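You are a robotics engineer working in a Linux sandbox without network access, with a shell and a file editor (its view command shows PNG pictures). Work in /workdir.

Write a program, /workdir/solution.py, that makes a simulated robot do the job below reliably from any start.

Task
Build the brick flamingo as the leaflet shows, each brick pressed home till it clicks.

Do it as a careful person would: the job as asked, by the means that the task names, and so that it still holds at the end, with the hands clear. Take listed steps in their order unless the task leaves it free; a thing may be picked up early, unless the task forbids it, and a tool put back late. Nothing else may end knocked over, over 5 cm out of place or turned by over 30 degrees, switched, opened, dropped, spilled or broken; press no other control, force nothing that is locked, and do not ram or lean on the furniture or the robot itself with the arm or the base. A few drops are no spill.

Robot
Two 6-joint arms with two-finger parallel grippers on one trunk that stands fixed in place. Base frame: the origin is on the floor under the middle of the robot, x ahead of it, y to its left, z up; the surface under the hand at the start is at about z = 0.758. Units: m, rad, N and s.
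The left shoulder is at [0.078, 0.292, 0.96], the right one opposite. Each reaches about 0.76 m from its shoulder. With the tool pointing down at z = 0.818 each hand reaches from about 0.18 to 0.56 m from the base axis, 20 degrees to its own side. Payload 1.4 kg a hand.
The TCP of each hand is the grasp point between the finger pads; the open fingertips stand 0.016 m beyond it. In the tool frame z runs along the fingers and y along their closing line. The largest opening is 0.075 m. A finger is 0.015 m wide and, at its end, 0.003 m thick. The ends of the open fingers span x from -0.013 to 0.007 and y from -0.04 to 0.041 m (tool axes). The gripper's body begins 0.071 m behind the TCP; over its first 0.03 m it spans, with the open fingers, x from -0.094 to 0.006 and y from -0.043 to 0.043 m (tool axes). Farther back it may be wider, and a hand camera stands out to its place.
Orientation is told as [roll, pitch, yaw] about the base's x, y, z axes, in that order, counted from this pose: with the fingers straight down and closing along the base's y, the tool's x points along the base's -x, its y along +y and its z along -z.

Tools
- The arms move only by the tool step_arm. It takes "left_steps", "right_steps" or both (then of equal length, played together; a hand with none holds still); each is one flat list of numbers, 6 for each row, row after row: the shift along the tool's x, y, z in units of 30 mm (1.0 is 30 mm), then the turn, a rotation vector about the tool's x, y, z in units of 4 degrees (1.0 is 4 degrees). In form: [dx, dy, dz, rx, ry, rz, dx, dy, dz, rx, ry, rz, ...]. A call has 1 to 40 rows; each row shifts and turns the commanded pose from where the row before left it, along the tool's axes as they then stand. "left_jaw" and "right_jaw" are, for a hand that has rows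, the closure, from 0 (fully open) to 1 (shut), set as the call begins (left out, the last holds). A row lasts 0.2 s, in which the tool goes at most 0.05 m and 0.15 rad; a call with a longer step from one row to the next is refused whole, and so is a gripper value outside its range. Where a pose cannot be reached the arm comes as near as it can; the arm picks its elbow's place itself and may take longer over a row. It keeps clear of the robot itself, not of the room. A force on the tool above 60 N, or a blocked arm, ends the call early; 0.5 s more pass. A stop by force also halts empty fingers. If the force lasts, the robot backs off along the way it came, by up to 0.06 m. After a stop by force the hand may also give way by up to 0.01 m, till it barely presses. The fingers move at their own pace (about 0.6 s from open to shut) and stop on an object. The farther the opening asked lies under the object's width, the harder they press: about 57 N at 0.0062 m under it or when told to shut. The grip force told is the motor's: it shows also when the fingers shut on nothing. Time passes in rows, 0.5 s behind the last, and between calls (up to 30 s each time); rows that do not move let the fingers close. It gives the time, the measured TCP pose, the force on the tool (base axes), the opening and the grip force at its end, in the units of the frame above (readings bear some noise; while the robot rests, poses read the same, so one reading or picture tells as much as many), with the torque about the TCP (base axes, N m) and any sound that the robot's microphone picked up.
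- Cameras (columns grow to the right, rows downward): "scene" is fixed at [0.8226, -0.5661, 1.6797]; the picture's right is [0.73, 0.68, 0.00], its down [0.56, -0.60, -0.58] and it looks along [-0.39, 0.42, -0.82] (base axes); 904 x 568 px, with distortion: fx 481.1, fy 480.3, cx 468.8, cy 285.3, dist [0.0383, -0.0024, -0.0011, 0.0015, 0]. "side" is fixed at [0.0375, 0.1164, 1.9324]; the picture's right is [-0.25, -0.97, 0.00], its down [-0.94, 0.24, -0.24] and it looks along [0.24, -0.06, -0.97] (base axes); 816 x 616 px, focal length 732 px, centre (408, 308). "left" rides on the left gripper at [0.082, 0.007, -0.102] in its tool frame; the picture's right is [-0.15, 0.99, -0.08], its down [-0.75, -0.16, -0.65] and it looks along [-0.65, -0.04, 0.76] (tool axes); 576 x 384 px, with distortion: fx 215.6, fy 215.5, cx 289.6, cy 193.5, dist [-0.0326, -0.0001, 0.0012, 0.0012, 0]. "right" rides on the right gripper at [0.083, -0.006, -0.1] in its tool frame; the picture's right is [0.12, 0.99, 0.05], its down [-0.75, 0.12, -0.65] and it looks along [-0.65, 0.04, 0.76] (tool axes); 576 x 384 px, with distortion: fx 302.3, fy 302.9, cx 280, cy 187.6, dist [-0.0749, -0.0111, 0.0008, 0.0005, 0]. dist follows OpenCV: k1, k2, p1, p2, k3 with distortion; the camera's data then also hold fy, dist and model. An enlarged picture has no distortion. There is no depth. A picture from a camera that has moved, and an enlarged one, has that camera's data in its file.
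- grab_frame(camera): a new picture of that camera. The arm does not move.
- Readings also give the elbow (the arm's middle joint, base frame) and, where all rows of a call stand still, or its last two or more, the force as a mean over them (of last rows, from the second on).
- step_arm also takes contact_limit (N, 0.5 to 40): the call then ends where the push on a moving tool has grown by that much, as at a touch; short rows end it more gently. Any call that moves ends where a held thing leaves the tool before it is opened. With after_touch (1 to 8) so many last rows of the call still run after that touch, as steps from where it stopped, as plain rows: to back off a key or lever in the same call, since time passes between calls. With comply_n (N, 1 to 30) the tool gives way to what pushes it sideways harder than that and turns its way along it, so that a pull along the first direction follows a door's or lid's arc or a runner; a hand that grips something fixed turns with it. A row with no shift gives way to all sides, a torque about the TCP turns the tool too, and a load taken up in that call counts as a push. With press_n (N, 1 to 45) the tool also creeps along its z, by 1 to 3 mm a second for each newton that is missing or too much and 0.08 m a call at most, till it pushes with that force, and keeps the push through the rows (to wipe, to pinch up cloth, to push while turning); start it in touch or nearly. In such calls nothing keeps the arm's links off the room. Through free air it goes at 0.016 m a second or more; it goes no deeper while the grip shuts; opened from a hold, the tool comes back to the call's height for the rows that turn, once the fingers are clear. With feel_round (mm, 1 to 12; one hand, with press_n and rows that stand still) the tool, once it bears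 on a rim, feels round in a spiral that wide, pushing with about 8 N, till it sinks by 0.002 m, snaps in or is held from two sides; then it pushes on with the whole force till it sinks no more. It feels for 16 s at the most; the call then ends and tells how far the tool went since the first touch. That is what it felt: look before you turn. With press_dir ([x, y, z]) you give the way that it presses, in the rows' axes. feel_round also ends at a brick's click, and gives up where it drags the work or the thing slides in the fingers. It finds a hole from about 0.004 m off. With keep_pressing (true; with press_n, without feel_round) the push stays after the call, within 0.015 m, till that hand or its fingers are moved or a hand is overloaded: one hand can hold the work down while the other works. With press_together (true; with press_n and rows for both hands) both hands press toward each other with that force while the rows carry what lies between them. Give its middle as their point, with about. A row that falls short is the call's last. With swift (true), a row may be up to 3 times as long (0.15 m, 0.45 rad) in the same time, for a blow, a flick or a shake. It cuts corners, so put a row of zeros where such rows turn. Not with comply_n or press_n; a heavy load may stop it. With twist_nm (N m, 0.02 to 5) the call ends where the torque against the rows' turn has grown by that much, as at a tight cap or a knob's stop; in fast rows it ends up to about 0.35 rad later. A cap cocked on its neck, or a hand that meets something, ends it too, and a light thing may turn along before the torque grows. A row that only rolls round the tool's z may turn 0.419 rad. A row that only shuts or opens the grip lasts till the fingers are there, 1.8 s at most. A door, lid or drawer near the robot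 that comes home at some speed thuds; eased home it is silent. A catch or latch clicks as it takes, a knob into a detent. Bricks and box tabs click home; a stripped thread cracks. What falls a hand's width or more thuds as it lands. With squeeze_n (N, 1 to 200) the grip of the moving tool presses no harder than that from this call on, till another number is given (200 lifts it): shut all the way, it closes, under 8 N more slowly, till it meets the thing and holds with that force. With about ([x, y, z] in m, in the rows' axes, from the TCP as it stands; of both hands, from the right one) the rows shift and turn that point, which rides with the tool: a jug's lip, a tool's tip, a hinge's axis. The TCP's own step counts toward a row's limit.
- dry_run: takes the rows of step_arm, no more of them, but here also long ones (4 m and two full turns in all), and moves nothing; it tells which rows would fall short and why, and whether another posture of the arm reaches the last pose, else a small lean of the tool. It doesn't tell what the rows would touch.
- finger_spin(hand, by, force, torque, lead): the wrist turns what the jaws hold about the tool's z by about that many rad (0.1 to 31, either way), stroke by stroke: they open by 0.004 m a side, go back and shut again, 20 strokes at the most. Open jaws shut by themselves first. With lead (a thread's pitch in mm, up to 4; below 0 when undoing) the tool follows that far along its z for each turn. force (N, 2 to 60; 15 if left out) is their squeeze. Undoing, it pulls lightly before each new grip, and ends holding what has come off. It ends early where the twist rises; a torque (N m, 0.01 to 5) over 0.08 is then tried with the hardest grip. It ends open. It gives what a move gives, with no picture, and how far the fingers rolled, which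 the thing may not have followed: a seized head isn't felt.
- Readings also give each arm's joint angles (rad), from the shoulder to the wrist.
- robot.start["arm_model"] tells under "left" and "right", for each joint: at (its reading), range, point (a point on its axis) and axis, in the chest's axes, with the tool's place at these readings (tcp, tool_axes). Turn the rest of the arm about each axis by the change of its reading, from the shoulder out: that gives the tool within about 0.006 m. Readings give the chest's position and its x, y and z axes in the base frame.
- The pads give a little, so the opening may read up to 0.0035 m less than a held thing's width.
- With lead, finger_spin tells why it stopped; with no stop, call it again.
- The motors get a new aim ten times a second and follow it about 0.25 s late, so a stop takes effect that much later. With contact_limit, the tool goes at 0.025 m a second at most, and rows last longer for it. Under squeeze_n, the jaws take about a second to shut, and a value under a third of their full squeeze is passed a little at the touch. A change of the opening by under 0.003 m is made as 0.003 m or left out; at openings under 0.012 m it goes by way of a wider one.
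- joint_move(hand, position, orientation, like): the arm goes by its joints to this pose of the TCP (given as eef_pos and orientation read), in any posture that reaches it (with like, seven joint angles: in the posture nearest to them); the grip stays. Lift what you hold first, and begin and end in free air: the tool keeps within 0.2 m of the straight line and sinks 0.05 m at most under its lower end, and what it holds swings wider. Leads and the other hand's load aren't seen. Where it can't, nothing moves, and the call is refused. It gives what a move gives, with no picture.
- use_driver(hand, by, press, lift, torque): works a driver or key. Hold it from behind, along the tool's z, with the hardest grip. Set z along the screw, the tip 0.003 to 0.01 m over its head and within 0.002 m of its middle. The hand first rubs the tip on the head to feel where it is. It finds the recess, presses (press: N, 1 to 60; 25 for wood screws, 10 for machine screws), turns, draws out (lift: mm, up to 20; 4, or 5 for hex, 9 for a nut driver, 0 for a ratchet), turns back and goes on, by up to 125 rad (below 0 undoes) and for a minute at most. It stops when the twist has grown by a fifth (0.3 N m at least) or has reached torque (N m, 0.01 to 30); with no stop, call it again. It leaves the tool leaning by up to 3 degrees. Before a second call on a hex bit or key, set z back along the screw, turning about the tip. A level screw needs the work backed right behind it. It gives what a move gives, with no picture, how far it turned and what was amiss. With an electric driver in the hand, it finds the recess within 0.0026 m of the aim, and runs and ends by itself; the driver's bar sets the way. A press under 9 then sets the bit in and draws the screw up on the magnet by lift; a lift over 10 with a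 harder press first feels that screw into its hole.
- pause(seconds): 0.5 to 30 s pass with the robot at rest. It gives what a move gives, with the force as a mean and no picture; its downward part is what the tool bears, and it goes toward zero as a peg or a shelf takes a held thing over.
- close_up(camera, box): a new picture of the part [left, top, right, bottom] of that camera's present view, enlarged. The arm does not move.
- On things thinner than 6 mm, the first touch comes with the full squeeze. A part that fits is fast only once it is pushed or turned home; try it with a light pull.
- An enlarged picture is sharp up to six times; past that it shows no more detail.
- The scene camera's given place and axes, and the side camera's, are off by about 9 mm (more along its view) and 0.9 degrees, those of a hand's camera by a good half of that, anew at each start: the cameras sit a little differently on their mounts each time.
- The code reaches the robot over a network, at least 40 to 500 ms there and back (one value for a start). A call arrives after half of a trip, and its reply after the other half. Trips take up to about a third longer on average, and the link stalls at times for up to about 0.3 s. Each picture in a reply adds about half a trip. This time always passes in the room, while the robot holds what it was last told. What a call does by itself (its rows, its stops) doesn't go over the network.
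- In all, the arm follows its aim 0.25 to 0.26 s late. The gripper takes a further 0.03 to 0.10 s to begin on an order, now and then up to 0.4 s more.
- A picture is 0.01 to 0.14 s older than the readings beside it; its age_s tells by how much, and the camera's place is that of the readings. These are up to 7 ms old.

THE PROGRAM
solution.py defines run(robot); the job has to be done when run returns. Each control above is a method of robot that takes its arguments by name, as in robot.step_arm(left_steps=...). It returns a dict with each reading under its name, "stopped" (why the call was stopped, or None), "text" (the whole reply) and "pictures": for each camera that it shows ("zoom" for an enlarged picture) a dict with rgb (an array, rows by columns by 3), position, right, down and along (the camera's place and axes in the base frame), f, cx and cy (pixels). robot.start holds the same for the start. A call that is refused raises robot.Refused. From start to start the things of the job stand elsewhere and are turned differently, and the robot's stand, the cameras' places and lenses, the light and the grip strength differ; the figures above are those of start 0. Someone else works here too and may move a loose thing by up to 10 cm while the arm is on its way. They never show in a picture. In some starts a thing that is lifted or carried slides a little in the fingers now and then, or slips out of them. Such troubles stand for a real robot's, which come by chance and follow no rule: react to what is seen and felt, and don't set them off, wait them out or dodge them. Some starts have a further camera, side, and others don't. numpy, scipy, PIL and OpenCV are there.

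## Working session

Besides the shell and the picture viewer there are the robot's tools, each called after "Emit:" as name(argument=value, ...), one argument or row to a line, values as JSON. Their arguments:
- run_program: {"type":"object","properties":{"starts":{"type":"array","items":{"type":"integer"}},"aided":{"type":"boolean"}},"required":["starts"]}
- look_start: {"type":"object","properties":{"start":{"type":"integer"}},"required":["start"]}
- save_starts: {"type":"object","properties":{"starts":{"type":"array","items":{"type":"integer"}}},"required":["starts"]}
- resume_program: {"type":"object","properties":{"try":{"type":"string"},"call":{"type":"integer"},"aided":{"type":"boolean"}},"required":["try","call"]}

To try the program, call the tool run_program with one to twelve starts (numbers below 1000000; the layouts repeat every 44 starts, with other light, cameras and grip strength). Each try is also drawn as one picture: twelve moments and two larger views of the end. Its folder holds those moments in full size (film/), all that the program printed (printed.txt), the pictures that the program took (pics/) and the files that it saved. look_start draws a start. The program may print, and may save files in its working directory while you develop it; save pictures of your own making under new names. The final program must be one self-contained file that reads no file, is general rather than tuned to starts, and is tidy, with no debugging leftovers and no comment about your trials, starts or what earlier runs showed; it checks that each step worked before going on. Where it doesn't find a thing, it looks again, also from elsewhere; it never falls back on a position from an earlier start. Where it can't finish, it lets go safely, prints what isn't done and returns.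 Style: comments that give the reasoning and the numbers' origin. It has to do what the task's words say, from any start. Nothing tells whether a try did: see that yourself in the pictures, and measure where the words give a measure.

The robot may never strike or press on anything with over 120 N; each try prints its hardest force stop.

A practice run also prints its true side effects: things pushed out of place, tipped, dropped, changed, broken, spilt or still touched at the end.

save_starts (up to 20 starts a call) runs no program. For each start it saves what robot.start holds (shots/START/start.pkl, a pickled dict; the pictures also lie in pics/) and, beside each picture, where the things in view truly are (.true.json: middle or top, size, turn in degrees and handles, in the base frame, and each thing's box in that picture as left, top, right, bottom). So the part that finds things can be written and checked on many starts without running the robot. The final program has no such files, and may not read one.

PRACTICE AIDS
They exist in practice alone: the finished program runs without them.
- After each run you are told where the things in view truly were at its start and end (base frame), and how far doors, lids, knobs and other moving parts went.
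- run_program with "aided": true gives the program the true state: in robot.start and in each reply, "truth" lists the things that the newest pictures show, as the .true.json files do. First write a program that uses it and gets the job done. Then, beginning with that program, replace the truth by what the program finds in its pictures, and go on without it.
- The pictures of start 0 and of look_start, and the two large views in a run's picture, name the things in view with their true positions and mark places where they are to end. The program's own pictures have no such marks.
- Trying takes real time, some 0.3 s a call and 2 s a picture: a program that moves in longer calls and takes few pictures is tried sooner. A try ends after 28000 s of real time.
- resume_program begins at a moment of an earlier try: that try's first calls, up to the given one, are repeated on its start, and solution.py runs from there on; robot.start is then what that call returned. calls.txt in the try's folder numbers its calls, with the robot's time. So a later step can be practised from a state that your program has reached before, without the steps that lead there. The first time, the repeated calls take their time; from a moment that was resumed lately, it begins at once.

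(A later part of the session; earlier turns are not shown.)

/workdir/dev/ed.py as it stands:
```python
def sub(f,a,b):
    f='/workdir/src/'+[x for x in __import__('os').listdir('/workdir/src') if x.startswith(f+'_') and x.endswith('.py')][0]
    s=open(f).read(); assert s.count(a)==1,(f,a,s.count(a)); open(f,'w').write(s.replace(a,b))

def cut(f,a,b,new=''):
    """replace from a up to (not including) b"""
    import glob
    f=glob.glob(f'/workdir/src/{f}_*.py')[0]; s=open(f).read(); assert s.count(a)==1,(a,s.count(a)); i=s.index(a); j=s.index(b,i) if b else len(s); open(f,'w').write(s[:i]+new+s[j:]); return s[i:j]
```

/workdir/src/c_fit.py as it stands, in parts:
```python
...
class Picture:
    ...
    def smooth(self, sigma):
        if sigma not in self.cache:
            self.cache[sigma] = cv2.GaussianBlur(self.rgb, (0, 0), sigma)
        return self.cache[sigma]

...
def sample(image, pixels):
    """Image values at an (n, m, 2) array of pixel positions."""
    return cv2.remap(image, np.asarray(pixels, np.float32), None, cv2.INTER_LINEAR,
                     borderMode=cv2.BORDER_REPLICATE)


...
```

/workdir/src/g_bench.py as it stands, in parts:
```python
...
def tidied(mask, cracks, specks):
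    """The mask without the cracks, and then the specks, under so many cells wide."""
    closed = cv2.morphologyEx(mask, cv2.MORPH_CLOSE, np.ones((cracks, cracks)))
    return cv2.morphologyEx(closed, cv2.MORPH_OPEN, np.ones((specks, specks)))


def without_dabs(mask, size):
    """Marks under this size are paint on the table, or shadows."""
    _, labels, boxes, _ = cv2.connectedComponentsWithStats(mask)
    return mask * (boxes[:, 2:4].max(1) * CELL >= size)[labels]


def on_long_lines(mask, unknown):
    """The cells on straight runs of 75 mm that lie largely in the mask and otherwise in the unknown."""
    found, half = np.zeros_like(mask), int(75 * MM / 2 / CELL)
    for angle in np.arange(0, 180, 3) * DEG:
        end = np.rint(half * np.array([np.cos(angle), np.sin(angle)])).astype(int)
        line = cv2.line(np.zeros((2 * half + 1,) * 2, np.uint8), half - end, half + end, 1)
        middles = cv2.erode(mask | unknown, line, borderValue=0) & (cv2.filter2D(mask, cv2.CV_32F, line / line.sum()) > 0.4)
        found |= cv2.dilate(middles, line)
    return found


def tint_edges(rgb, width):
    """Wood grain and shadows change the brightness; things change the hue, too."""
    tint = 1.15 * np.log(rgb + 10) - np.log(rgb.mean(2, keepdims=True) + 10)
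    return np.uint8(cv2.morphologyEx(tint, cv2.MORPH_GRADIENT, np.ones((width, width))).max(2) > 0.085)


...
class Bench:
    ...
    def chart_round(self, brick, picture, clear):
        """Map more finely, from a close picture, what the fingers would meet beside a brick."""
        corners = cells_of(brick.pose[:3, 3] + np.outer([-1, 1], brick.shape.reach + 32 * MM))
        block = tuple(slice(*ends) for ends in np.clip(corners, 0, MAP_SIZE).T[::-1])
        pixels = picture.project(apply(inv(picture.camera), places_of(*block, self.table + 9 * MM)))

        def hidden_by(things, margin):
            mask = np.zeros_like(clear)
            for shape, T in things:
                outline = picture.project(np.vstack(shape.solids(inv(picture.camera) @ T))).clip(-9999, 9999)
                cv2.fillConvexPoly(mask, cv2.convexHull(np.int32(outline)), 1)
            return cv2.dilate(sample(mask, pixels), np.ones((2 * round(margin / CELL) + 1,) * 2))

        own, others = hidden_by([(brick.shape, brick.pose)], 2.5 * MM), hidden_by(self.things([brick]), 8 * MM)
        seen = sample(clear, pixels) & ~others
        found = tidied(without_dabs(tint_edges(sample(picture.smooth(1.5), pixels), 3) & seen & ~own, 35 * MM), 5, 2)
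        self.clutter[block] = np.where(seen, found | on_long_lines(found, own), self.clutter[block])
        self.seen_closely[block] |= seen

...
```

```bash
cd /workdir && cat src/e_arm.py src/j_join.py
```

```text
from d_find import *


# ----------------------------------------------------------------------------
# An arm with its hand camera
# ----------------------------------------------------------------------------

WIDEST = 75 * MM
ROW_UNITS = np.repeat([30 * MM, 4 * DEG], 3)
# Measured on the arm: how far each joint trails its command while it slides
# (rad), and how hard it pushes for a given lead (N m / rad).
FRICTION = np.array([4.3, 14, 9, 6, 7, 8]) * 1e-3
STIFFNESS = np.array([80, 80, 80, 10, 10, 10])
# Drawn in and 0.25 m over the table, the hand is clear of everything on it.
HOME = np.array([0, -0.15, 0.2, -0.2, 0, 0])
# The middle of what the camera sees past the fingers lies this far off the tool's z.
CLEAR_VIEW = 21 * DEG
# Middle and half size of the beam that carries the arms, and of a shoulder, from pictures.
TRUNK = np.array([[(0, 0, 0.83), (0.16, 0.432, 0.03)], [(0, 0.3, 1), (0.115, 0.045, 0.2)]])
KEEP_OFF = 20 * MM        # the robot refuses to go much nearer to itself


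class Interrupted(Exception):
    """A step did not go as planned; look again and plan anew."""


def zoom_box(data, points, margin):
    """The part of a camera's view that shows these points (in the camera's frame)."""
    size = np.array(np.shape(data["rgb"])[1::-1], float)
    lens = np.array([[data["f"], 0, data["cx"]], [0, data.get("fy", data["f"]), data["cy"]], [0, 0, 1]])
    ahead = np.c_[np.clip(points[:, :2] / np.maximum(points[:, 2:], 1e-3), -1.4, 1.4), np.ones(len(points))]
    pixels = cv2.projectPoints(ahead, np.zeros(3), np.zeros(3), lens,
                               np.array(data.get("dist", np.zeros(5)), float))[0][:, 0]
    low, high = np.clip(pixels.min(0), 0, size), np.clip(pixels.max(0), 0, size)
    half = size * np.clip(margin * ((high - low) / size).max(), 1 / 6, 1) / 2
    middle = np.clip((low + high) / 2, half, size - half)
    return [float(v) for v in np.r_[middle - half, middle + half]]


def ball(middle, radius):
    return middle + radius * np.vstack([np.eye(3), -np.eye(3)])


def around(shape, T, margin):
    return np.vstack([ball(corner, margin) for corner in apply(T, shape.corners)])


def near_trunk(points):
    """For each point, from 0 where it keeps off the robot's trunk to 1 where it touches."""
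    near, out = points[..., 0] < TRUNK[0, 1, 0] + KEEP_OFF, np.zeros(points.shape[:-1])
    beyond = np.maximum(np.abs(np.abs(points[near])[:, None] - TRUNK[:, 0]) - TRUNK[:, 1], 0)
    out[near] = np.maximum(1 - np.linalg.norm(beyond, axis=-1).min(-1) / KEEP_OFF, 0)
    return out


class FixedCamera:
    def __init__(self, robot, name):
        self.robot, self.name, self.lens = robot, name, robot.start["pictures"][name]
        self.camera = told_frame(self.lens)

    def look(self, points, margin=1.0):
        box = zoom_box(self.lens, apply(inv(self.camera), points), margin)
        return picture_from(self.robot.close_up(camera=self.name, box=box)["pictures"]["zoom"], self.camera)


class Arm:
    """Poses are true ones: the readings corrected by the joints' zero errors."""

    def __init__(self, robot, hand):
        self.robot, self.hand, self.side = robot, hand, 1 if hand == "left" else -1
        self.model, self.chest = robot.start["arm_model"][hand], np.array(robot.start["chest position"])
        self.told = self.kin = Kinematics(self.model, self.chest)     # as the robot reckons, and as calibrated
        self.range = self.kin.limits.T + [[0.02], [-0.02]]
        self.range[0, 2] = 9 * DEG - self.kin.fore_angle      # the elbow stays short of straight
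        self.offsets, self.clicks, self.pops = np.zeros(6), 0, 0
        self.note(robot.start)
        self.first = self.sent = self.read     # the joint angles at the start, and the commanded ones
        self.adrift = False                    # whether a stop has moved that command
        self.lens = robot.start["pictures"][hand]
        self.mount = inv(self.pose) @ told_frame(self.lens)
        self.held = None                       # a Brick, with its pose in the tool's frame

    def note(self, reply):
        rotation = Rotation.from_euler("xyz", reply[self.hand + "_orientation"]).as_matrix()
        # The pose is told in finer steps than the joint angles are.
        self.read = self.told.inverse(frame(rotation, reply[self.hand + "_eef_pos"]) @ FINGERS_DOWN)
        self.gap, self.posture = reply[self.hand + "_finger_gap"], list(reply[self.hand + "_joint angles"])
        # A joint clicks as it goes home, and pops as it springs.
        self.clicks += str(reply.get("heard")).count("click")
        self.pops += str(reply.get("heard")).count("pop")
        if reply.get("heard") and reply["heard"] != "click": trace("   HEARD", reply["heard"])  # DEV
        self.force = np.array(reply.get(self.hand + "_mean force", reply[self.hand + "_wrist_force"]))  # DEV
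        self.reply = reply  # DEV

    @property
    def joints(self):
        return self.read + self.offsets

    @property
    def pose(self):
        return self.kin.forward(self.joints)

    @property
    def camera(self):
        return self.pose @ self.mount

    def ease(self, T):
        """How far (rad) the joints stay from their limits, and the elbow from
        straight, at a tool pose or a stack of them; negative out of reach."""
        q = self.kin.inverse(T) - self.offsets
        room = np.minimum(q - self.kin.limits[:, 0], self.kin.limits[:, 1] - q).min(-1)
        # Near a straight elbow or a wrist bent right aside, small steps of the
        # tool need large ones of the joints.
        return np.minimum.reduce([room, (q[..., 2] + self.kin.fore_angle - 10 * DEG) / 2,
                                  65 * DEG - np.abs(q[..., 4])])

    def hull(self, *gaps):
        """Points on the underside of the hand as it goes between these openings."""
        inner, outer = min(gaps) / 2, max(gaps) / 2
        z, far, thick = np.array(Finger.SECTIONS[::-1]).T * MM
        points = []
        for level in np.array([16, 9, 1, -9, -22, -40]) * MM:
            back, out = np.interp(level, z, far), outer + np.interp(level, z, thick)
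            points.append(lattice(np.linspace(back, 7 * MM, int(-back / (15 * MM)) + 2),
                                  [-out, -inner, inner, out], [level]))
        wide = max(50 * MM, outer + 30 * MM)
        return np.vstack(points + [
            lattice([-0.085], [-wide, -inner, inner, wide], [-0.046]),                     # finger carriers
            lattice(np.linspace(-0.1, 0.012, 5), np.linspace(-wide, wide, 5), [-0.06]),    # rack
            lattice([-0.1, 0.012], [-0.05, 0, 0.05], [-0.09]),
            lattice([-0.13, 0.0], [-0.04, 0.04], [-0.14, -0.21]),                          # wrist motors
            self.mount[:3, 3] - np.outer([0.03, 0.055], EX),                               # camera stalk
            apply(self.mount, lattice([-0.016, 0.016], [-0.016, 0.016], [-0.028, 0.003]))])

    def bulk(self, *gaps):
        """The same from the present opening on, and with what the hand holds."""
        load = [apply(self.held.pose, self.held.shape.sole)] if self.held else []
        return np.vstack([self.hull(self.gap, *gaps)] + load)

    def above(self, T, height):
        """The pose that far over T, or as far as the arm gets; beside the trunk, aslant."""
        rises = height * lattice([0, 0.3, 0.6], [0], [1])
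        rise = rises[near_trunk(apply(T, self.bulk()) + rises[:, None]).max(1).argmin()]
        poses = np.array([shift(*share * rise) @ T for share in np.linspace(1, 0, 12)])
        return poses[np.minimum(self.ease(poses), 0.01).argmax()]

    def send(self, commands, step, gap=None, **options):
        """Go through these commanded joint angles in rows of about step metres."""
        path = [self.sent]
        for command in np.clip(commands, *self.range):
            probes = self.kin.forward(np.linspace(path[-1], command, 7))
            pace = max(max(norm(v[:3]) / step, norm(v[3:]) / min(4 * step, 0.13))
                       for v in map(to_twist, inv(probes[:-1]) @ probes[1:]))
            path.extend(np.linspace(path[-1], command, int(6 * pace) + 2)[1:])
        aims = self.told.forward(np.array(path))
        rows = np.array([to_twist(T) / ROW_UNITS for T in inv(aims[:-1]) @ aims[1:]])
        if gap is not None:
            options[self.hand + "_jaw"] = float(np.clip(1 - gap / WIDEST, 0, 1))
            options.setdefault("squeeze_n", 200)           # lifts an earlier limit
        for first in range(0, len(rows), 40):
            options[self.hand + "_steps"] = rows[first:first + 40].ravel().tolist()
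            reply = self.robot.step_arm(**options)
            self.note(reply)
            trouble = reply["stopped"] or [key for key in reply if "out of reach" in key]
            if trouble:
                self.sent, self.adrift = self.read, True
                raise Interrupted(f"the {self.hand} arm stopped: {trouble}")
        self.sent = path[-1]

    def leading(self, path):
        """Commands for a path of true joint angles: each joint leads by its friction."""
        commands, before, lead = [], self.joints, np.zeros(6)
        for q in path:
            moves = np.abs(q - before) > 0.2 * FRICTION
            lead, before = np.where(moves, np.sign(q - before) * FRICTION, lead), np.where(moves, q, before)
            commands.append(q - self.offsets + lead)
        return commands

    def follow(self, path, step=35 * MM, **options):
        self.send(self.leading(path), step, **options)

    def glide(self, *poses, step=12 * MM, **options):
        """Take the tool along straight lines through these poses."""
        self.follow(self.kin.inverse(straight_way(self.pose, *poses)), step, **options)

    def bearing(self, T, point):
        """The extra lead of the joints for each newton of pushing down at a
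        point. Shared out like this, it neither tilts nor shifts the soft hand."""
        return self.kin.torques(self.kin.inverse(T), point, -EZ) / STIFFNESS

    def push(self, rest, force, point):
        """Press down for a moment, from and back to the command rest. This has to fit in one
        call, as one that ends under a heavy load counts as blocked. A push in
        which a joint springs, often the one that has just clicked, is repeated."""
        for force in np.linspace(force, max(force, 0.7 * force + 13), 3):
            deep, clicks, pops = rest + force * self.bearing(self.pose, point), self.clicks, self.pops
            twist = to_twist(inv(self.told.forward(rest)) @ self.told.forward(deep))
            try:
                self.send([rest, deep, deep, deep, rest], max(7 * MM, norm(twist[:3]) / 14, norm(twist[3:]) / 56))
            except Interrupted as why:       # the jolt of a brick that snaps home can set off the force stop
                trace("   push stopped", why)  # DEV
                self.send([self.read], 10 * MM)
            if self.pops == pops or self.clicks - clicks > self.pops - pops:
                return
            trace("   push again")  # DEV

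    def grip(self, gap):
        self.send([self.sent] * 2, 10 * MM, gap)

    def settle(self, T, tolerance):
        """Nudge the joints that friction left short till the tool is at T."""
        for _ in range(4):
            if norm((self.pose - T)[:3, 3]) < tolerance:
                break
            miss, lead = self.kin.inverse(T) - self.joints, self.sent - self.read
            push = np.sign(miss) * np.maximum(np.sign(miss) * lead, 0.6 * FRICTION) + miss
            self.send([self.read + np.where(np.abs(miss) > 0.12 * FRICTION, push, lead)], 10 * MM)

    def anchor(self):
        """Rows count from the commanded pose, which is unknown after a stop;
        a joint move to where the hand is sets it anew."""
        aim = self.told.forward(self.read)
        angles = Rotation.from_matrix((aim @ FINGERS_DOWN)[:3, :3]).as_euler("xyz")
        try:
            reply = self.robot.joint_move(hand=self.hand, position=aim[:3, 3].tolist(),
                                          orientation=angles.tolist(), like=self.posture)
        except self.robot.Refused as why:
            trace("anchor refused", why)  # DEV
            return
        self.sent, self.adrift = self.read, False
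        self.note(reply)

    def look(self, points, margin=1.1):
        """A hand-camera picture, enlarged round these points of the room."""
        box = zoom_box(self.lens, apply(inv(self.camera), points), margin)
        data = self.robot.close_up(camera=self.hand, box=box)["pictures"]["zoom"]
        return picture_from(data, self.camera, [(Jaws(self.gap), inv(self.mount))])

    def find_fingers(self):
        """Measure how the camera sits on the hand from the open fingers' outline."""
        parts = [(Jaws(self.gap), np.eye(4))]
        picture = self.look(apply(self.pose, parts[0][0].edges(None)[0]), 1.25)
        picture.screens = []
        told = inv(self.mount)
        guesses = [Outline(picture, parts, shift(z=depth) @ told).slide(shift(z=depth) @ told, 16 * MM, 4)
                   for depth in np.arange(-24, 25, 2) * MM]
        fits = (Fit(picture, parts, guess, prior=(told, belief(5 * MM, 0.5 * DEG)), blur=6)
                for _, guess in sorted(guesses, key=lambda guess: -guess[0]))
        fit = best_fit(fits, 1.0)
        trace(self.hand, "fingers", fit.score, to_twist(told @ inv(fit.pose)) / np.repeat([MM, DEG], 3))  # DEV
        # The long edges alone, with the tips missed, would score two thirds.
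        if fit.score > 0.85:
            self.mount = inv(fit.pose)
        return fit.score > 0.85
from i_look import *


# ----------------------------------------------------------------------------
# Setting a held brick on its studs and pressing it home
# ----------------------------------------------------------------------------

CATCH = 0.8 * MM          # the studs' bevels draw in a brick that is no farther off ...
CAUGHT = 3.6 * MM         # ... and it then sinks below this height over its place
TOUCH = 3.0               # N; enough to rest on something
SWING, SHOULDER = np.eye(6)[:2]
# A swing of each joint (rad) that is sure to make it slide both ways; it raises the hand.
WIND_UP = np.array([18, -20, -65, 45, 36, 36]) * 1e-3
# Pushes (N), each with its place (mm) along the brick: a tight one is rocked
# home. Push fits take up to 38 N, and the robot stops by itself at 60.
PUSHES = (12, 0), (26, 0), (40, 0), (40, -5), (40, 5), (47, 0)


def off_by(shape, T):
    """How far the worst corner of a brick is beside its place."""
    return np.linalg.norm((apply(T, shape.sole) - shape.sole)[:, :2], axis=1).max()


def push_point(step, aside):
    """Where to push on this step's brick, on the plate. Beyond the legs it would pry the tower off."""
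    point = seat_of(step) + aside * MM * EX
    if point[2] > BRICK_HEIGHT:
        point[0] = np.clip(point[0], -2 * PITCH + 3 * MM, 3 * PITCH - 3 * MM)
    return point


class Joining:
    """The loose plate slides more easily than a brick on its studs, so a miss
    can't be rubbed out. It is measured and mended in the air."""

    def __init__(self, bench, arm, slot):
        self.bench, self.arm, self.slot, self.shape = bench, arm, slot, arm.held.shape
        self.clicks = arm.clicks
        self.off = shift(z=LIFT)             # the brick's frame in that of its place
        self.bias = np.zeros(3)              # what the pictures are found to add to that
        self.level = bench.plate[2, 3]
        # A neighbour in the same layer is passed at a distance.
        last, beside = bench.built[-1][0], (slot - bench.built[-1][1])[:3, 3]
        touching = abs(beside[0]) < self.shape.half[0] + last.half[0] + 2 * MM and abs(beside[2]) < MM
        self.away = 10 * MM * np.sign(beside[0]) * touching * EX

    @property
    def home(self):
        return self.sunk and self.arm.clicks > self.clicks

    @property
    def sunk(self):
        return self.caught and self.off[2, 3] < STUD_HEIGHT / 2

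    @property
    def caught(self):
        return self.off[2, 3] < CAUGHT and off_by(self.shape, self.off) < 3 * CATCH

    def tool_for(self, share, height):
        """The tool pose that holds the brick over its place, with a share of the distance to a neighbour."""
        T = self.bench.plate @ shift(*share * self.away) @ self.slot @ inv(self.arm.held.pose)
        if self.arm.ease(shift(z=HOVER) @ T) < 0:
            raise Interrupted("the brick's place is out of reach with this grip")
        return self.arm.above(T, height)

    def measure(self):
        """Take the brick and its place from one picture, so that the errors of
        the arm and of the camera's mount drop out."""
        bench, arm, shape = self.bench, self.arm, self.shape
        place, brick = bench.plate @ self.slot, arm.pose @ arm.held.pose
        # The plate at the tower's foot fixes the tower's distance best.
        picture = arm.look(np.vstack([around(shape, brick, 4 * MM), ball(place[:3, 3], 35 * MM),
                                      ball(np.r_[place[:2, 3], self.level], 48 * MM)]), 1.0)
        parts = [(part, inv(self.slot) @ T) for part, T in bench.built]
        beside = [(part, inv(picture.camera) @ place @ T) for part, T in parts if T[2, 3] > -MM]
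        held = locate(picture, [(shape, np.eye(4))], brick, 2 * MM, beside)
        # A brick that has caught may have lifted the model along, or set it down again.
        guesses = place, brick @ inv(self.off), shift(z=self.level - bench.plate[2, 3]) @ place
        model = best_fit((find(picture, parts, guess, radius, [(shape, held.pose)]) for radius in (6 * MM, 13 * MM)
                          for guess in guesses for find in (locate_level, locate)), 0.7)
        if (inv(model.pose) @ held.pose)[2, 3] < BRICK_HEIGHT:
            # Its lower rim is now hidden, or merges with the brick under it, and would
            # mislead; so its distance and turn are kept as they were seen in free air.
            sight = np.r_[unit(inv(held.pose)[:3, 3]), 0, 0, 0] / (0.02 * MM)
            steady = locate(picture, [(shape, np.eye(4))], brick, 2 * MM, beside,
                            belief(2 * MM, 0.05 * DEG) + np.outer(sight, sight))
            held = steady if steady.score > held.score - 0.15 else held
        keep("measure", n=arm.robot.n, step=len(bench.built), slot=self.slot, held=held.pose, model=model.pose, mount=arm.mount, gap=arm.gap, camera=picture.camera)  # DEV
        trace("   measure", held.score, model.score, "off", mmdeg(inv(model.pose) @ held.pose), "slip", mmdeg(inv(arm.held.pose) @ arm.mount @ held.pose)[[0, 2, 4]], "place", mmdeg(inv(place) @ picture.camera @ model.pose)[[0, 1, 2, 5]], "F", arm.force[2])  # DEV
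        if min(held.score, model.score) < 0.4:
            raise Interrupted("the brick or the model is not where it was")
        arm.held.pose, self.off = arm.mount @ held.pose, shift(*-self.bias) @ inv(model.pose) @ held.pose
        bench.plate = upright(picture.camera @ model.pose) @ inv(self.slot)
        if self.off[2, 3] > 0.65 * STUD_HEIGHT:
            self.clicks = arm.clicks         # any click so far came from another joint

    def way_up(self):
        """Commands that lift the brick off; the shoulder goes first, so that it doesn't rub."""
        arm = self.arm
        low, top = arm.kin.inverse(np.array([self.tool_for(0, HOVER), self.tool_for(1, LIFT)]))
        return arm.leading(arm.joints - 0.008 * SHOULDER + np.outer([0, 0.15, 1], top - low))

    def line_up(self, command, aim):
        """Hover where the shoulder alone can lower the brick to the aim, as friction
        then keeps the other joints still, and lower it. Gives the command for that
        hover, and how far the brick landed from where it was expected.

        A small correction would be swallowed by friction or end in a jerk. So each
        one repeats the whole approach, on which the joints lag as they did before.
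        """
        arm = self.arm
        low, side, top = arm.kin.inverse(np.array([self.tool_for(0, HOVER), self.tool_for(1, HOVER + 8 * MM),
                                                   self.tool_for(1, LIFT)]))
        approach = np.array([top + WIND_UP, top, side, low]) - low
        # Far out, the shoulder would rise on a straight way down and then lag on the wrong side.
        approach[:, 1] = np.minimum(approach[:, 1], [-0.06, -0.035, -0.012, 0])
        for attempt in range(14):
            arm.send(np.vstack([self.way_up() if attempt else arm.sent, command + approach]), 7 * MM)
            self.measure()
            if self.caught:
                return command, 0
            place = arm.pose @ arm.held.pose @ inv(self.off) @ shift(*aim)
            turns = np.linspace(-0.01, 0.06, 141)
            # The swing joint creeps on a little the way it came.
            postures = arm.joints - 0.0007 * SWING + np.outer(turns, SHOULDER)
            lowered = inv(place) @ arm.kin.forward(postures) @ arm.held.pose
            touch = np.abs(lowered[:, 2, 3] - STUD_HEIGHT).argmin()
            miss = off_by(self.shape, lowered[touch])
            trace("   hover", attempt, "miss", miss / MM, mmdeg(shift(*aim) @ lowered[touch]), "resid", (arm.read - command) * 1000)  # DEV
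            if miss < CATCH * (0.9 + 0.08 * attempt) and tilt_of(lowered[touch]) < (1 + 0.1 * attempt) * DEG:
                arm.send([command + (turns[touch] + TOUCH * arm.bearing(arm.pose, place[:3, 3])) * SHOULDER], 3 * MM)
                trace("   landed")  # DEV
                self.measure()
                return command, ((self.off - lowered[touch])[:3, 3] - aim) * [1, 1, 0]
            if attempt > 2 and miss > 8 * MM:
                break
            change = arm.kin.inverse(place @ shift(z=STUD_HEIGHT) @ inv(arm.held.pose)) - arm.joints
            rise = (HOVER - STUD_HEIGHT) * (2 if self.off[2, 3] < STUD_HEIGHT + 0.5 * MM else 1)    # more if it rests
            change += 0.0007 * SWING - SHOULDER * rise / norm((place[:3, 3] - arm.kin.base)[:2])
            command = command + change * (1 if miss > 2.5 * MM else 0.7)
        raise Interrupted(f"the {self.shape.name} could not be lined up with its studs")

    def unloaded(self):
        """The command that leaves no load on the hand once the brick is home and the model on the table."""
        arm = self.arm
        drop = (arm.pose @ arm.held.pose)[2, 3] - self.bias[2] - self.slot[2, 3] - self.level
        lead = (arm.sent - arm.read).clip(-FRICTION, FRICTION)
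        return arm.kin.inverse(shift(z=-drop) @ arm.pose) - arm.offsets + lead

    def press(self):
        """Push ever harder till the brick clicks, as long as it may be on its studs."""
        arm, bench, rest = self.arm, self.bench, self.unloaded()
        for force, aside in PUSHES:
            if self.home or not self.caught and (force > 30 or off_by(self.shape, self.off) > 2 * CATCH):
                break
            arm.push(rest, force, apply(bench.plate, push_point(len(bench.built), aside)))
            trace("   press", force, "click" * (arm.clicks > self.clicks))  # DEV
            self.measure()
        return rest

    def run(self):
        """Gives the command that leaves the hand at the seated brick without a load."""
        arm = self.arm
        self.measure()
        self.level = self.bench.plate[2, 3]
        command = arm.kin.inverse(self.tool_for(0.3, HOVER + 5 * MM)) - arm.offsets - np.sign(WIND_UP) * FRICTION
        # The pictures may err by some tenths of a millimetre; each miss tells where not to aim.
        aims = lattice(*[np.linspace(-2, 2, 21) * MM] * 2, [0])
        chance, drift = bell(aims, CATCH), 0
        for _ in range(8):
            command, slid = self.line_up(command, aims[chance.argmax()] - drift)
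            drift = (drift + slid) / 2
            rest = self.press()
            if self.sunk:
                keep("home", n=arm.robot.n, clicked=self.home)  # DEV
                return rest
            # On top of the studs the brick's true height is known; pictures err along the line of sight.
            excess, sight = self.off[2, 3] - STUD_HEIGHT, unit((inv(arm.held.pose) @ arm.mount)[:3, 3])
            error = sight * excess * sight[2] / (sight[2] ** 2 + 0.2) * (abs(excess) < 1.6 * MM)
            chance *= 1 - 0.8 * bell(aims - (self.off[:3, 3] - error) * [1, 1, 0], CATCH)
            arm.send(self.way_up(), 7 * MM)
            self.measure()
            if self.caught:                  # so fast that the model came along
                return self.press()
            self.bias += error
        raise Interrupted(f"the {self.shape.name} did not go onto its studs")
```

```bash
cd /workdir && python3 - <<'E'
import sys; sys.path.insert(0,'dev')
from ed import *
cut('g','def on_long_lines','def tint_edges','')
sub('g','''        found = tidied(without_dabs(tint_edges(sample(picture.smooth(1.5), pixels), 3) & seen & ~own, 35 * MM), 5, 2)
        self.clutter[block] = np.where(seen, found | on_long_lines(found, own), self.clutter[block])
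''','''        found = without_dabs(tidied(tint_edges(sample(picture.smooth(1.5), pixels), 3) & seen & ~own, 5, 2), 25 * MM)
        self.clutter[block] = np.where(seen, found, self.clutter[block])
''')
E
python3 /tmp/t.py 0; cat src/h_plan.py
```

```text
2.989088773727417
from g_bench import *


# ----------------------------------------------------------------------------
# Choosing grips, places to put a brick down, paths and viewpoints
# ----------------------------------------------------------------------------

PAD = np.array([-2, 0, 8]) * MM       # middle of the part of a pad that lies on a brick
FINGER_ROOM = 7 * MM                  # the open fingers stand this far off a brick's sides
RAKE_GAP = 40 * MM                    # from this opening on, the gripper's racks are drawn in
STUD_GAP = 13 * MM                    # at this one the fingertips stand on two neighbouring studs
LIFT = 32 * MM                        # clears a neighbouring brick and its studs
HOVER = 8 * MM                        # a brick this far over its place is just clear of the studs
EASY_REACH = 0.44                     # from an arm's axis; beyond it the hand begins to lean
# Choices are weighed in one measure, in which an extra putting down and picking up costs:
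REGRIP = 2.5


class Grips:
    """Ways to hold one kind of brick, as tool frames in the brick's frame."""

    def __init__(self, shape, frames, width=None):
        self.shape, self.frames = shape, np.asarray(frames)
        across = np.abs(self.frames[:, :2, 1])
        square = np.linalg.norm(across, axis=1) if shape.form == "round" else across.max(1)
        self.skew = np.arccos(np.minimum(square, 1)).round(3)          # between the pads and the sides
        # A pad is about 30 mm long at a brick's top.
        self.width = (2 * shape.half[across.argmax(1)] + 30 * MM * np.tan(self.skew)).round(3)
        if width:
            self.width[:] = width
        self.lean = np.arccos(np.clip(-self.frames[:, 2, 2], -1, 1))
        self.pad = apply(self.frames, [PAD])[:, 0]

    def askew(self, twist, cant):
        """The same grips, turned about the upright and tipped toward one finger."""
        return Grips(self.shape, [shift(*pad) @ spin(EZ, twist) @ spin(np.cross(T[:3, 1], EZ), cant) @ shift(*-pad) @ T
                                  for T, pad in zip(self.frames, self.pad)])


def leaning_hand(lean, tip):
    """The tool leaning toward its camera, with its pads over the origin and
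    the lowest corner of its fingers at the height tip."""
    T = spin(EY, -lean) @ FINGERS_DOWN @ shift(*-PAD)
    return shift(z=tip - apply(T, np.array(Finger.OUTLINE[2:5]) * MM)[:, 2].min()) @ T


def all_grips(shape):
    """The hand leans to reach far out or high up, or to keep clear of something."""
    headings = {"round": range(0, 360, 15), "slope": (0, 180), "box": (0, 90, 180, 270)}[shape.form]
    # Any lower, a fingertip would jam between the green plate and the next studs.
    tips = {GREEN_PLATE: (3,), PINK_PLATE: (1.5,)}.get(shape, (5, 8.5, 12))
    hands = [leaning_hand(lean * DEG, tip * MM) for lean in (-38, -30, -20, -10, 0, 10, 20, 30, 38, 45, 51)
             for tip in tips]
    middle = shift(x=-3 * MM * (shape.form == "slope"))
    frames = []
    for heading in headings:
        length, width = shape.half[::-1] if heading % 180 else shape.half
        if 2 * width < WIDEST - 8 * MM:
            frames += [middle @ spin(EZ, heading * DEG) @ shift(x=along * MM) @ hand for hand in hands
                       for along in (-32, -16, -8, 0, 8, 16, 32) if not along or abs(along * MM) < length - 14 * MM]
    return Grips(shape, frames)


GRIPS = {shape: all_grips(shape) for shape in SHAPES[1:]}
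# Where the hand can't get square to a brick, it comes askew and rights the brick as it shuts.
SKEWS = np.array([(0, 0), (0, -15), (0, 15), (-14, 0), (14, 0), (-28, 0), (28, 0)]) * DEG
SKEWED = {shape: [grips.askew(*skew) for skew in SKEWS[:1 if shape.form == "round" else None]]
          for shape, grips in GRIPS.items()}


def like_turns(shape):
    """The turns of a brick that make no difference to gripping it."""
    return spin(EZ, np.arange(0, 360, 15) * DEG) if shape.form == "round" else shape.turns


def at_best_turn(shape, costs):
    """For each of a brick's grips, the least cost among those that differ from it by such a turn."""
    count = len(like_turns(shape))
    return np.tile(np.reshape(costs, (len(costs), count, -1)).min(1), count)


def strain(arm, poses, least):
    """A cost that grows toward the end of the arm's reach, for working at these
    poses and lifting off them."""
    ease = np.minimum(arm.ease(poses), arm.ease(shift(z=LIFT) @ poses) + least / 2)
    near = least / np.maximum(ease, least / 2)
    return np.where(near < 1.8, 0.03 / least * near + 0.15 * near ** 4, np.inf)


def crowding(arm, grips, poses, cost, relief, bench=None):
    """The cost, raised steeply where the hand comes near something; with a bench,
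    also where it comes down on clutter, whose height is only a guess."""
    # Beside a thin plate the fingertips have to go down between the studs.
    margin = 4.5 * MM if grips.shape.height == BRICK_HEIGHT else -2.5 * MM
    for width in np.unique(grips.width):
        chosen = np.isfinite(cost) & (grips.width == width)
        placed = apply(poses[chosen], arm.hull(width - 2 * MM, width + 2 * FINGER_ROOM + 3 * MM))
        lack = np.maximum(margin + read_map(relief, placed) - placed[..., 2], 9 * MM * near_trunk(placed)).max(-1)
        cost[chosen] += np.where(lack < 8 * MM, (lack / (1.7 * MM)) ** 2, np.inf)
        if bench:
            depth = (bench.table + CLUTTER_HEIGHT - placed[..., 2]) * read_map(bench.clutter, placed)
            cost[chosen] += np.clip(depth.max(-1) / (1.5 * MM), 0, 7)
    return cost


def doubt(bench, poses):
    """A cost for tool poses like those that were tried in vain: with the camera
    on the same side, or with the fingers at the same places."""
    return sum(3 * bell((poses - tried)[..., :3, 3], 30 * MM)
               * (bell((poses - tried)[..., :3, 0], 0.4) + bell(np.cross(poses[..., :3, 1], tried[:3, 1]), 0.4))
               for tried in bench.tried)


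def taking_cost(arm, grips, T, relief, bench):
    """For each grip, the cost of picking a brick up at T, or of putting it down there."""
    poses = shift(z=max(bench.table - T[2, 3], 0)) @ T @ grips.frames
    cost = strain(arm, poses, 0.02) + (grips.lean / (35 * DEG)) ** 2 + doubt(bench, poses)
    cost += np.linalg.norm(grips.pad[:, :2], axis=1) / (60 * MM) + grips.pad[:, 2] / (25 * MM)
    return crowding(arm, grips, poses, cost, relief, bench)


def approach_height(T):
    """A hand that leans toward its camera has to be higher for that to look down on the brick."""
    return 50 * MM + 60 * MM * np.maximum(-T[..., 2, 0], 0)


def picking_cost(arms, brick, relief, bench):
    """The cost of picking a brick up with each skew, arm and grip; it is higher
    where the camera can't see the brick."""
    costs = []
    for grips, arm in itertools.product(SKEWED[brick.shape], arms):
        poses = brick.pose @ grips.frames
        eyes = (poses @ arm.mount)[:, :3, 3] + np.outer(approach_height(poses), EZ)
        costs.append(taking_cost(arm, grips, brick.pose, relief, bench) + 5.5 * np.sqrt(grips.skew / (14 * DEG))
                     + 5 * hidden(relief, eyes, brick.pose[:3, 3]))
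    return np.reshape(costs, (-1, len(arms), len(costs[0])))


def seat_of(step):
    """The middle of the studs that carry this step's brick, on the plate."""
    shape, slot = FLAMINGO[step]
    studs = np.vstack([apply(T, np.insert(part.studs.centres, 2, part.height, 1)) for part, T in FLAMINGO[:step]])
    return studs[(np.abs(apply(inv(slot), studs)) < np.r_[shape.half, MM]).all(1)].mean(0)


def fitting_cost(arm, grips, step, bench, relief):
    """For each of the brick's like turns and each grip, the cost of pressing it
    on: best with an upright hand right over the studs."""
    shape, slot = FLAMINGO[step]
    slots = slot @ shape.turns
    poses = (bench.plate @ slots)[:, None] @ grips.frames
    off = np.linalg.norm((apply(slots, grips.pad) - seat_of(step))[..., :2], axis=-1)
    cost = 4 * strain(arm, poses, 0.08) + (grips.lean / (16 * DEG)) ** 2 + (off / (8 * MM)) ** 2 + doubt(bench, poses)
    cost[:, (grips.lean > 35 * DEG) | (grips.skew > 5 * DEG)] = np.inf
    # Past the brick, the camera has to see the model close under it.
    corners = np.vstack([apply(T, part.corners) for part, T in FLAMINGO[:step]])
    for way, index in np.argwhere(np.isfinite(cost)):
        below = apply(inv(slots[way]), corners)
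        seen = ~shape.body.hides(below - HOVER * EZ, (grips.frames[index] @ arm.mount)[:3, 3])
        cost[way, index] += (min(below[seen, 2].max(initial=-60 * MM), 0) / (25 * MM)) ** 2
    return crowding(arm, grips, poses, cost, relief)


def free_spots(bench, shape, room, most=28):
    """Frames at which a brick could be put down, spread over the table, and a
    cost for each that grows as things stand nearer."""
    places = lattice(np.arange(0.15, 0.62, 0.012), np.arange(-0.6, 0.6, 0.012), [bench.table])
    # Near the middle both arms reach, so those places come first.
    worth = np.minimum(read_map(room, places), shape.reach + 30 * MM) - 0.06 * np.abs(places[:, 1])
    worth -= 0.03 * places[:, 0]
    chosen = []
    for place in places[np.argsort(-worth)]:
        if len(chosen) < most and read_map(room, place) > shape.half.min() + 10 * MM \
                and all(norm(place - other) > 0.035 + 0.15 * abs(place[1]) for other in chosen):
            chosen.append(place)
    yaws = [0] if shape.form == "round" else np.arange(0, 360 / shape.symmetry, 30) * DEG
    spots = np.array([shift(*place) @ spin(EZ, yaw) for place in chosen for yaw in yaws]).reshape(-1, 4, 4)
    gap = read_map(room, apply(spots, shape.sole)).min(-1)
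    return spots[gap > 10 * MM], 15 * MM / gap[gap > 10 * MM]


class Route:
    """The cheapest ways to get a brick onto the model. Where no single grip of
    one arm suits both ends, the brick is put down and taken anew on the way."""

    def __init__(self, bench, arms, brick):
        self.bench, self.arms, self.brick = bench, arms, brick
        self.renew()

    def renew(self):
        self.relief, self.spots = self.bench.relief(without=[self.brick]), None

    def plan_stops(self):
        """For each free spot, the cost of going on from there with one or two grips."""
        bench, grips = self.bench, GRIPS[self.brick.shape]
        self.spots, tight = free_spots(bench, grips.shape, bench.free_room(self.relief))
        handling = np.stack([self.handling(arm, grips, self.relief) for arm in self.arms], 1)
        finish = np.array([self.fitting(arm, grips).min(0) for arm in self.arms])
        for _ in range(2):
            self.onward = REGRIP + tight + (handling + finish).min((1, 2))
            stopping = (handling + self.onward[:, None, None]).min(0, initial=np.inf)
            finish = np.minimum(finish, at_best_turn(grips.shape, stopping))

    def handling(self, arm, grips, relief):
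        costs = [taking_cost(arm, grips, spot, relief, self.bench) for spot in self.spots]
        return np.reshape(costs, (-1, len(grips.frames)))

    def fitting(self, arm, grips):
        shallow = np.maximum(grips.pad[:, 2] - BRICK_HEIGHT - 2 * MM, 0)      # held by its very top
        return fitting_cost(arm, grips, len(self.bench.built), self.bench, self.relief) + (shallow / (0.7 * MM)) ** 2

    def stopping(self, arm, grips):
        """For each spot and grip, the cost of putting the brick down there and going on."""
        if self.spots is None:
            self.plan_stops()
        return self.handling(arm, grips, self.relief) + self.onward[:, None]

    def plan(self):
        """Choose the arm and the grip to pick the brick up with; gives the whole way's cost."""
        grips, taking = GRIPS[self.brick.shape], picking_cost(self.arms, self.brick, self.relief, self.bench)
        finish = np.array([self.fitting(arm, grips).min(0) for arm in self.arms])
        if (taking + finish).min() >= taking.min() + finish.min() + REGRIP + 1.5:
            stopping = [self.stopping(arm, grips).min(0, initial=np.inf) for arm in self.arms]
            finish = np.minimum(finish, at_best_turn(grips.shape, stopping))
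        skew, which, index = cheapest(taking + finish)
        self.arm, self.square, self.grip = self.arms[which], grips.frames[index], SKEWED[grips.shape][skew].frames[index]
        return (taking + finish).min()


class Clearing(Route):
    """The ways to move a brick to where it can still be reached later, when the
    table will look like the future relief."""

    def __init__(self, bench, arms, brick, future):
        super().__init__(bench, arms, brick)
        self.future = future

    def fitting(self, arm, grips):
        return np.full((1, len(grips.frames)), np.inf)

    def plan_stops(self):
        grips, relief = GRIPS[self.brick.shape], np.maximum(self.relief, self.future)
        self.spots, tight = free_spots(self.bench, grips.shape, self.bench.free_room(relief))
        self.onward = 2 * tight + np.hstack([self.handling(arm, grips, relief) for arm in self.arms]).min(1)


def walled_in(bench, arms):
    """Clearings for the bricks that will be hard to get at once the model has grown."""
    for brick in list(bench.loose):
        last_use = max(step for step, (shape, _) in enumerate(FLAMINGO) if shape is brick.shape)
        if norm((brick.pose - bench.plate)[:3, 3]) < 0.25 and last_use > len(bench.built):
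            now, later = (bench.relief([brick], parts=parts) for parts in (bench.built, FLAMINGO[:last_use]))
            if picking_cost(arms, brick, later, bench).min() > picking_cost(arms, brick, now, bench).min() + REGRIP + 2:
                yield Clearing(bench, arms, brick, later)


def best_slide(bench, arms, urgency):
    """The shift that brings the plate within easy reach, if one is worth the
    trouble, and clearings for the bricks that lie in its way."""
    moves = lattice(np.arange(-16, 3) * 0.01, np.arange(-15, 16) * 0.01, [0])
    length, way = np.linalg.norm(moves, axis=1), np.linspace(0, moves, 9)[1:]
    far = np.min([np.linalg.norm((bench.plate[:3, 3] + moves - arm.kin.base)[:, :2], axis=1) for arm in arms], axis=0)
    cost = urgency * (np.maximum(far - EASY_REACH, 0) / 0.026) ** 3 + 3 * REGRIP * (length > 0) + 20 * length
    swept = way[:, :, None] + apply(bench.plate, BASE.sole)
    standing = distance_map((bench.clutter > 0) | (bench.relief(bench.loose, parts=[]) > bench.table + MM))
    cost += 600 * length * (read_map(standing, swept) < 4 * MM).any(2).mean(0)
    cost += (read_map(distance_map(bench.top), swept[-1]).max(1) / (8 * MM)) ** 2
    blocking = {}
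    for brick in bench.loose:
        beyond = np.abs(apply(inv(bench.plate), apply(brick.pose, brick.shape.corners) - way[:, :, None]))[..., :2] - BASE.half
        gap = beyond.max(3).min(2)
        blocking[brick] = (length > 0) & ((gap.min(0) < 4 * MM) | (gap[-1] < 14 * MM))
    best = (cost + 1.5 * REGRIP * sum(blocking.values())).argmin()
    trace("   slide plan", far[length == 0][0], moves[best] / MM, far[best], cost[best], sum(b[best] for b in blocking.values())) if far[length == 0][0] > 0.48 else 0  # DEV
    future = bench.relief(bench.loose, parts=FLAMINGO, plate=shift(*moves[best]) @ bench.plate, margin=10 * MM)
    return moves[best], [Clearing(bench, arms, brick, future) for brick in blocking if blocking[brick][best]]


def rakes(shape):
    """Ways to hook one fingertip between a brick's studs. Tipped toward that
    finger, the hand can lean more, and so reach farther, than for a grip."""
    hook = shift(*shape.studs.centres.mean(0), shape.height + MM)
    frames = [hook @ spin(EZ, heading * DEG) @ spin(EX, side * cant * DEG) @ FINGERS_DOWN
              @ shift(0, side * (RAKE_GAP / 2 + 3 * MM), -16 * MM)
              for heading in range(0, 360, 10) for side in (1, -1) for cant in (20, 35, 50, 58, 64, 69)]
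    return Grips(shape, frames, RAKE_GAP - 2 * FINGER_ROOM)


def best_rake(bench, arms, brick):
    """The arm, the hook and the shift with which to draw a brick to where it is
    easier to grip; None if that isn't worth the trouble."""
    relief = bench.relief([brick])

    def trouble(T):
        misses = sum(norm((tried - T)[:3, 3]) < 45 * MM for tried in bench.tried)
        return picking_cost(arms, Brick(brick.shape, T), relief, bench).min() + 3 * misses

    best, hooks = (trouble(brick.pose) - 3 * REGRIP, None), rakes(brick.shape)
    costs = np.array([taking_cost(arm, hooks, brick.pose, relief, bench) for arm in arms])
    which, index = cheapest(costs)
    arm, hook, room = arms[which], hooks.frames[index], bench.free_room(relief)
    for heading in spin(EZ, np.arange(0, 360, 20) * DEG):
        way = np.array([shift(*length * heading[:3, 0]) @ brick.pose for length in np.arange(1, 14) * 0.01])
        along = Grips(brick.shape, inv(brick.pose) @ way @ hook, hooks.width[0])
        cost = np.maximum.accumulate(np.maximum(taking_cost(arm, along, brick.pose, relief, bench), costs.min()))
        cost += 3 * np.cumsum(read_map(room, apply(way, brick.shape.sole)).min(1) < 2 * MM)
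        # Drawn by its top, a brick tips over unless its sole reaches well ahead of the studs.
        ahead = brick.shape.studs.centres.mean(0) + 14 * MM * (inv(brick.pose) @ heading)[:2, 0]
        cost += 30 * (np.abs(ahead) > brick.shape.half).any()
        for T, so_far in zip(way[3::3], cost[3::3]):
            if so_far < best[0]:
                best = min(best, (so_far + trouble(T), (arm, hook, (T - brick.pose)[:3, 3])), key=lambda option: option[0])
    return best[1]


def plate_grips():
    """The plate is too wide for the jaws, so the fingertips pinch three rows of its studs."""
    frames = [shift(*stud) @ spin(EZ, heading * DEG) @ leaning_hand(lean * DEG, PLATE_HEIGHT)
              for heading in (0, 90, 180, 270) for lean in (0, 12, 24, 35, 44) for stud in BASE.studs.centres
              if (np.abs(stud) < BASE.half - PITCH)[0 if heading % 180 else 1]]
    return Grips(BASE, frames, 2 * (PITCH + STUD_RADIUS))


def stud_touches(shape, along):
    """Ways to hold the fingertips 3 mm over the pair of studs that far along a brick."""
    frames = [shift(along) @ spin(EZ, heading * DEG) @ shift(aside * MM) @ leaning_hand(lean * DEG, shape.studs.top + 3 * MM)
              for heading in range(0, 360, 180 if len(shape.studs.centres) == 2 else 90)
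              for lean in range(-30, 31, 10) for aside in (0, 3, 6)]
    return Grips(shape, frames, STUD_GAP)


def best_path(bench, arm, goal, gap):
    """Joint angles to go through for the tool to get to goal. Paths stay low
    and over the table, so that a brick that slips out neither tumbles nor is lost."""
    points, tight, wide = arm.bulk(gap), bench.relief(), bench.relief(margin=18 * MM)
    ends, limits = (arm.pose, goal), arm.kin.limits.T + arm.offsets + [[0.04], [-0.04]]
    limits[0, 2] = 20 * DEG - arm.kin.fore_angle

    def bypass(T, height, inward):
        move = -inward * unit((T[:3, 3] - arm.kin.base) * [1, 1, 0]) + max(height - T[2, 3], 0) * EZ
        q = arm.kin.inverse(shift(*move) @ T)
        return np.clip(q, *limits) if move.any() else q

    best = np.inf, None
    for detour in sorted(lattice([0, 0.03, 0.07, 0.12, 0.17, 0.22], *[[0, 0.06, 0.14]] * 2), key=sum):
        if 6 * detour.sum() > best[0]:
            break
        height = min(T[2, 3] for T in ends) + detour[0]
        path = [arm.joints, *(bypass(T, height, inward) for T, inward in zip(ends, detour[1:])), arm.kin.inverse(goal)]
        poses = arm.kin.forward(np.vstack([np.linspace(a, b, int(np.abs(b - a) @ [20, 20, 20, 10, 10, 5]) + 2)[1:]
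                                           for a, b in zip(path, path[1:])]))
        cost = 6 * detour.sum() + 30 * np.sum(clearance(tight, poses, points) < 3 * MM)
        cost += np.sum(np.clip(1 - clearance(wide, poses, points) / (18 * MM), 0, 1))
        cost += 30 * np.sum(near_trunk(apply(poses, points)).max(1) ** 2)
        if arm.held:
            cost += 0.1 * np.sum(read_map(bench.top, poses[:, :3, 3]) == 0)
        best = min(best, (cost, path), key=lambda option: option[0])
    if best[0] > 20: trace("   tight path", best[0])  # DEV
    return [b for a, b in zip(best[1], best[1][1:]) if np.abs(b - a).max() > 1e-6]


# Camera frames (in the tool's axes) round a target: bearing, elevation, distance, twist.
VIEW_PLAN = lattice(np.arange(-60, 61, 30) * DEG, np.array([38, 50, 62, 75, 88, 100]) * DEG,
                    [0.21, 0.27, 0.34, 0.42, 0.5, 0.6], np.array([-60, 0, 60]) * DEG)
VIEWS = np.array([spin(EZ, bearing) @ spin(EY, elevation - np.pi / 2) @ shift(z=distance) @ spin(EZ, twist)
                  @ spin(EY, CLEAR_VIEW) @ FINGERS_DOWN for bearing, elevation, distance, twist in VIEW_PLAN])


def viewpoints(bench, arm, target, distance):
    """Tool poses from which the hand's camera sees the target, best first: from
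    about that distance, steeply, and without a long way to go."""
    outward = target - arm.kin.base
    poses = shift(*target) @ spin(EZ, np.arctan2(outward[1], outward[0])) @ VIEWS @ shift(*-arm.mount[:3, 3])
    _, elevation, far, twist = VIEW_PLAN.T
    cost = (np.log(far / distance) / 0.35) ** 2 + ((elevation - 70 * DEG) / (22 * DEG)) ** 2 + np.abs(twist) / 2
    cost += np.abs(arm.kin.inverse(poses) - arm.joints).sum(1) / 4
    points = arm.bulk(WIDEST)
    usable = (arm.ease(poses) > 0.06) & (clearance(bench.relief(margin=20 * MM), poses, points) > 25 * MM)
    usable &= ~near_trunk(apply(poses, points)).any(1)
    cost += 5 * hidden(bench.relief(), (poses @ arm.mount)[:, :3, 3], target)
    # Taller things, which aren't mapped, stand toward the table's ends.
    _, y, z = np.moveaxis(apply(poses, points), -1, 0)
    cost += (np.minimum(np.abs(y) - 0.45, bench.table + 0.26 - z).max(1).clip(0) / (25 * MM)) ** 2
    return poses[usable][np.argsort(cost[usable])]


def unlike(arm, poses, count):
    """The first of the poses, and then those whose postures differ the most."""
    postures, chosen = arm.kin.inverse(poses), [0]
    while len(chosen) < min(count, len(poses)):
        chosen.append(np.linalg.norm(postures[:, None] - postures[chosen], axis=2).min(1).argmax())
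    return poses[chosen[:len(poses)]]
```

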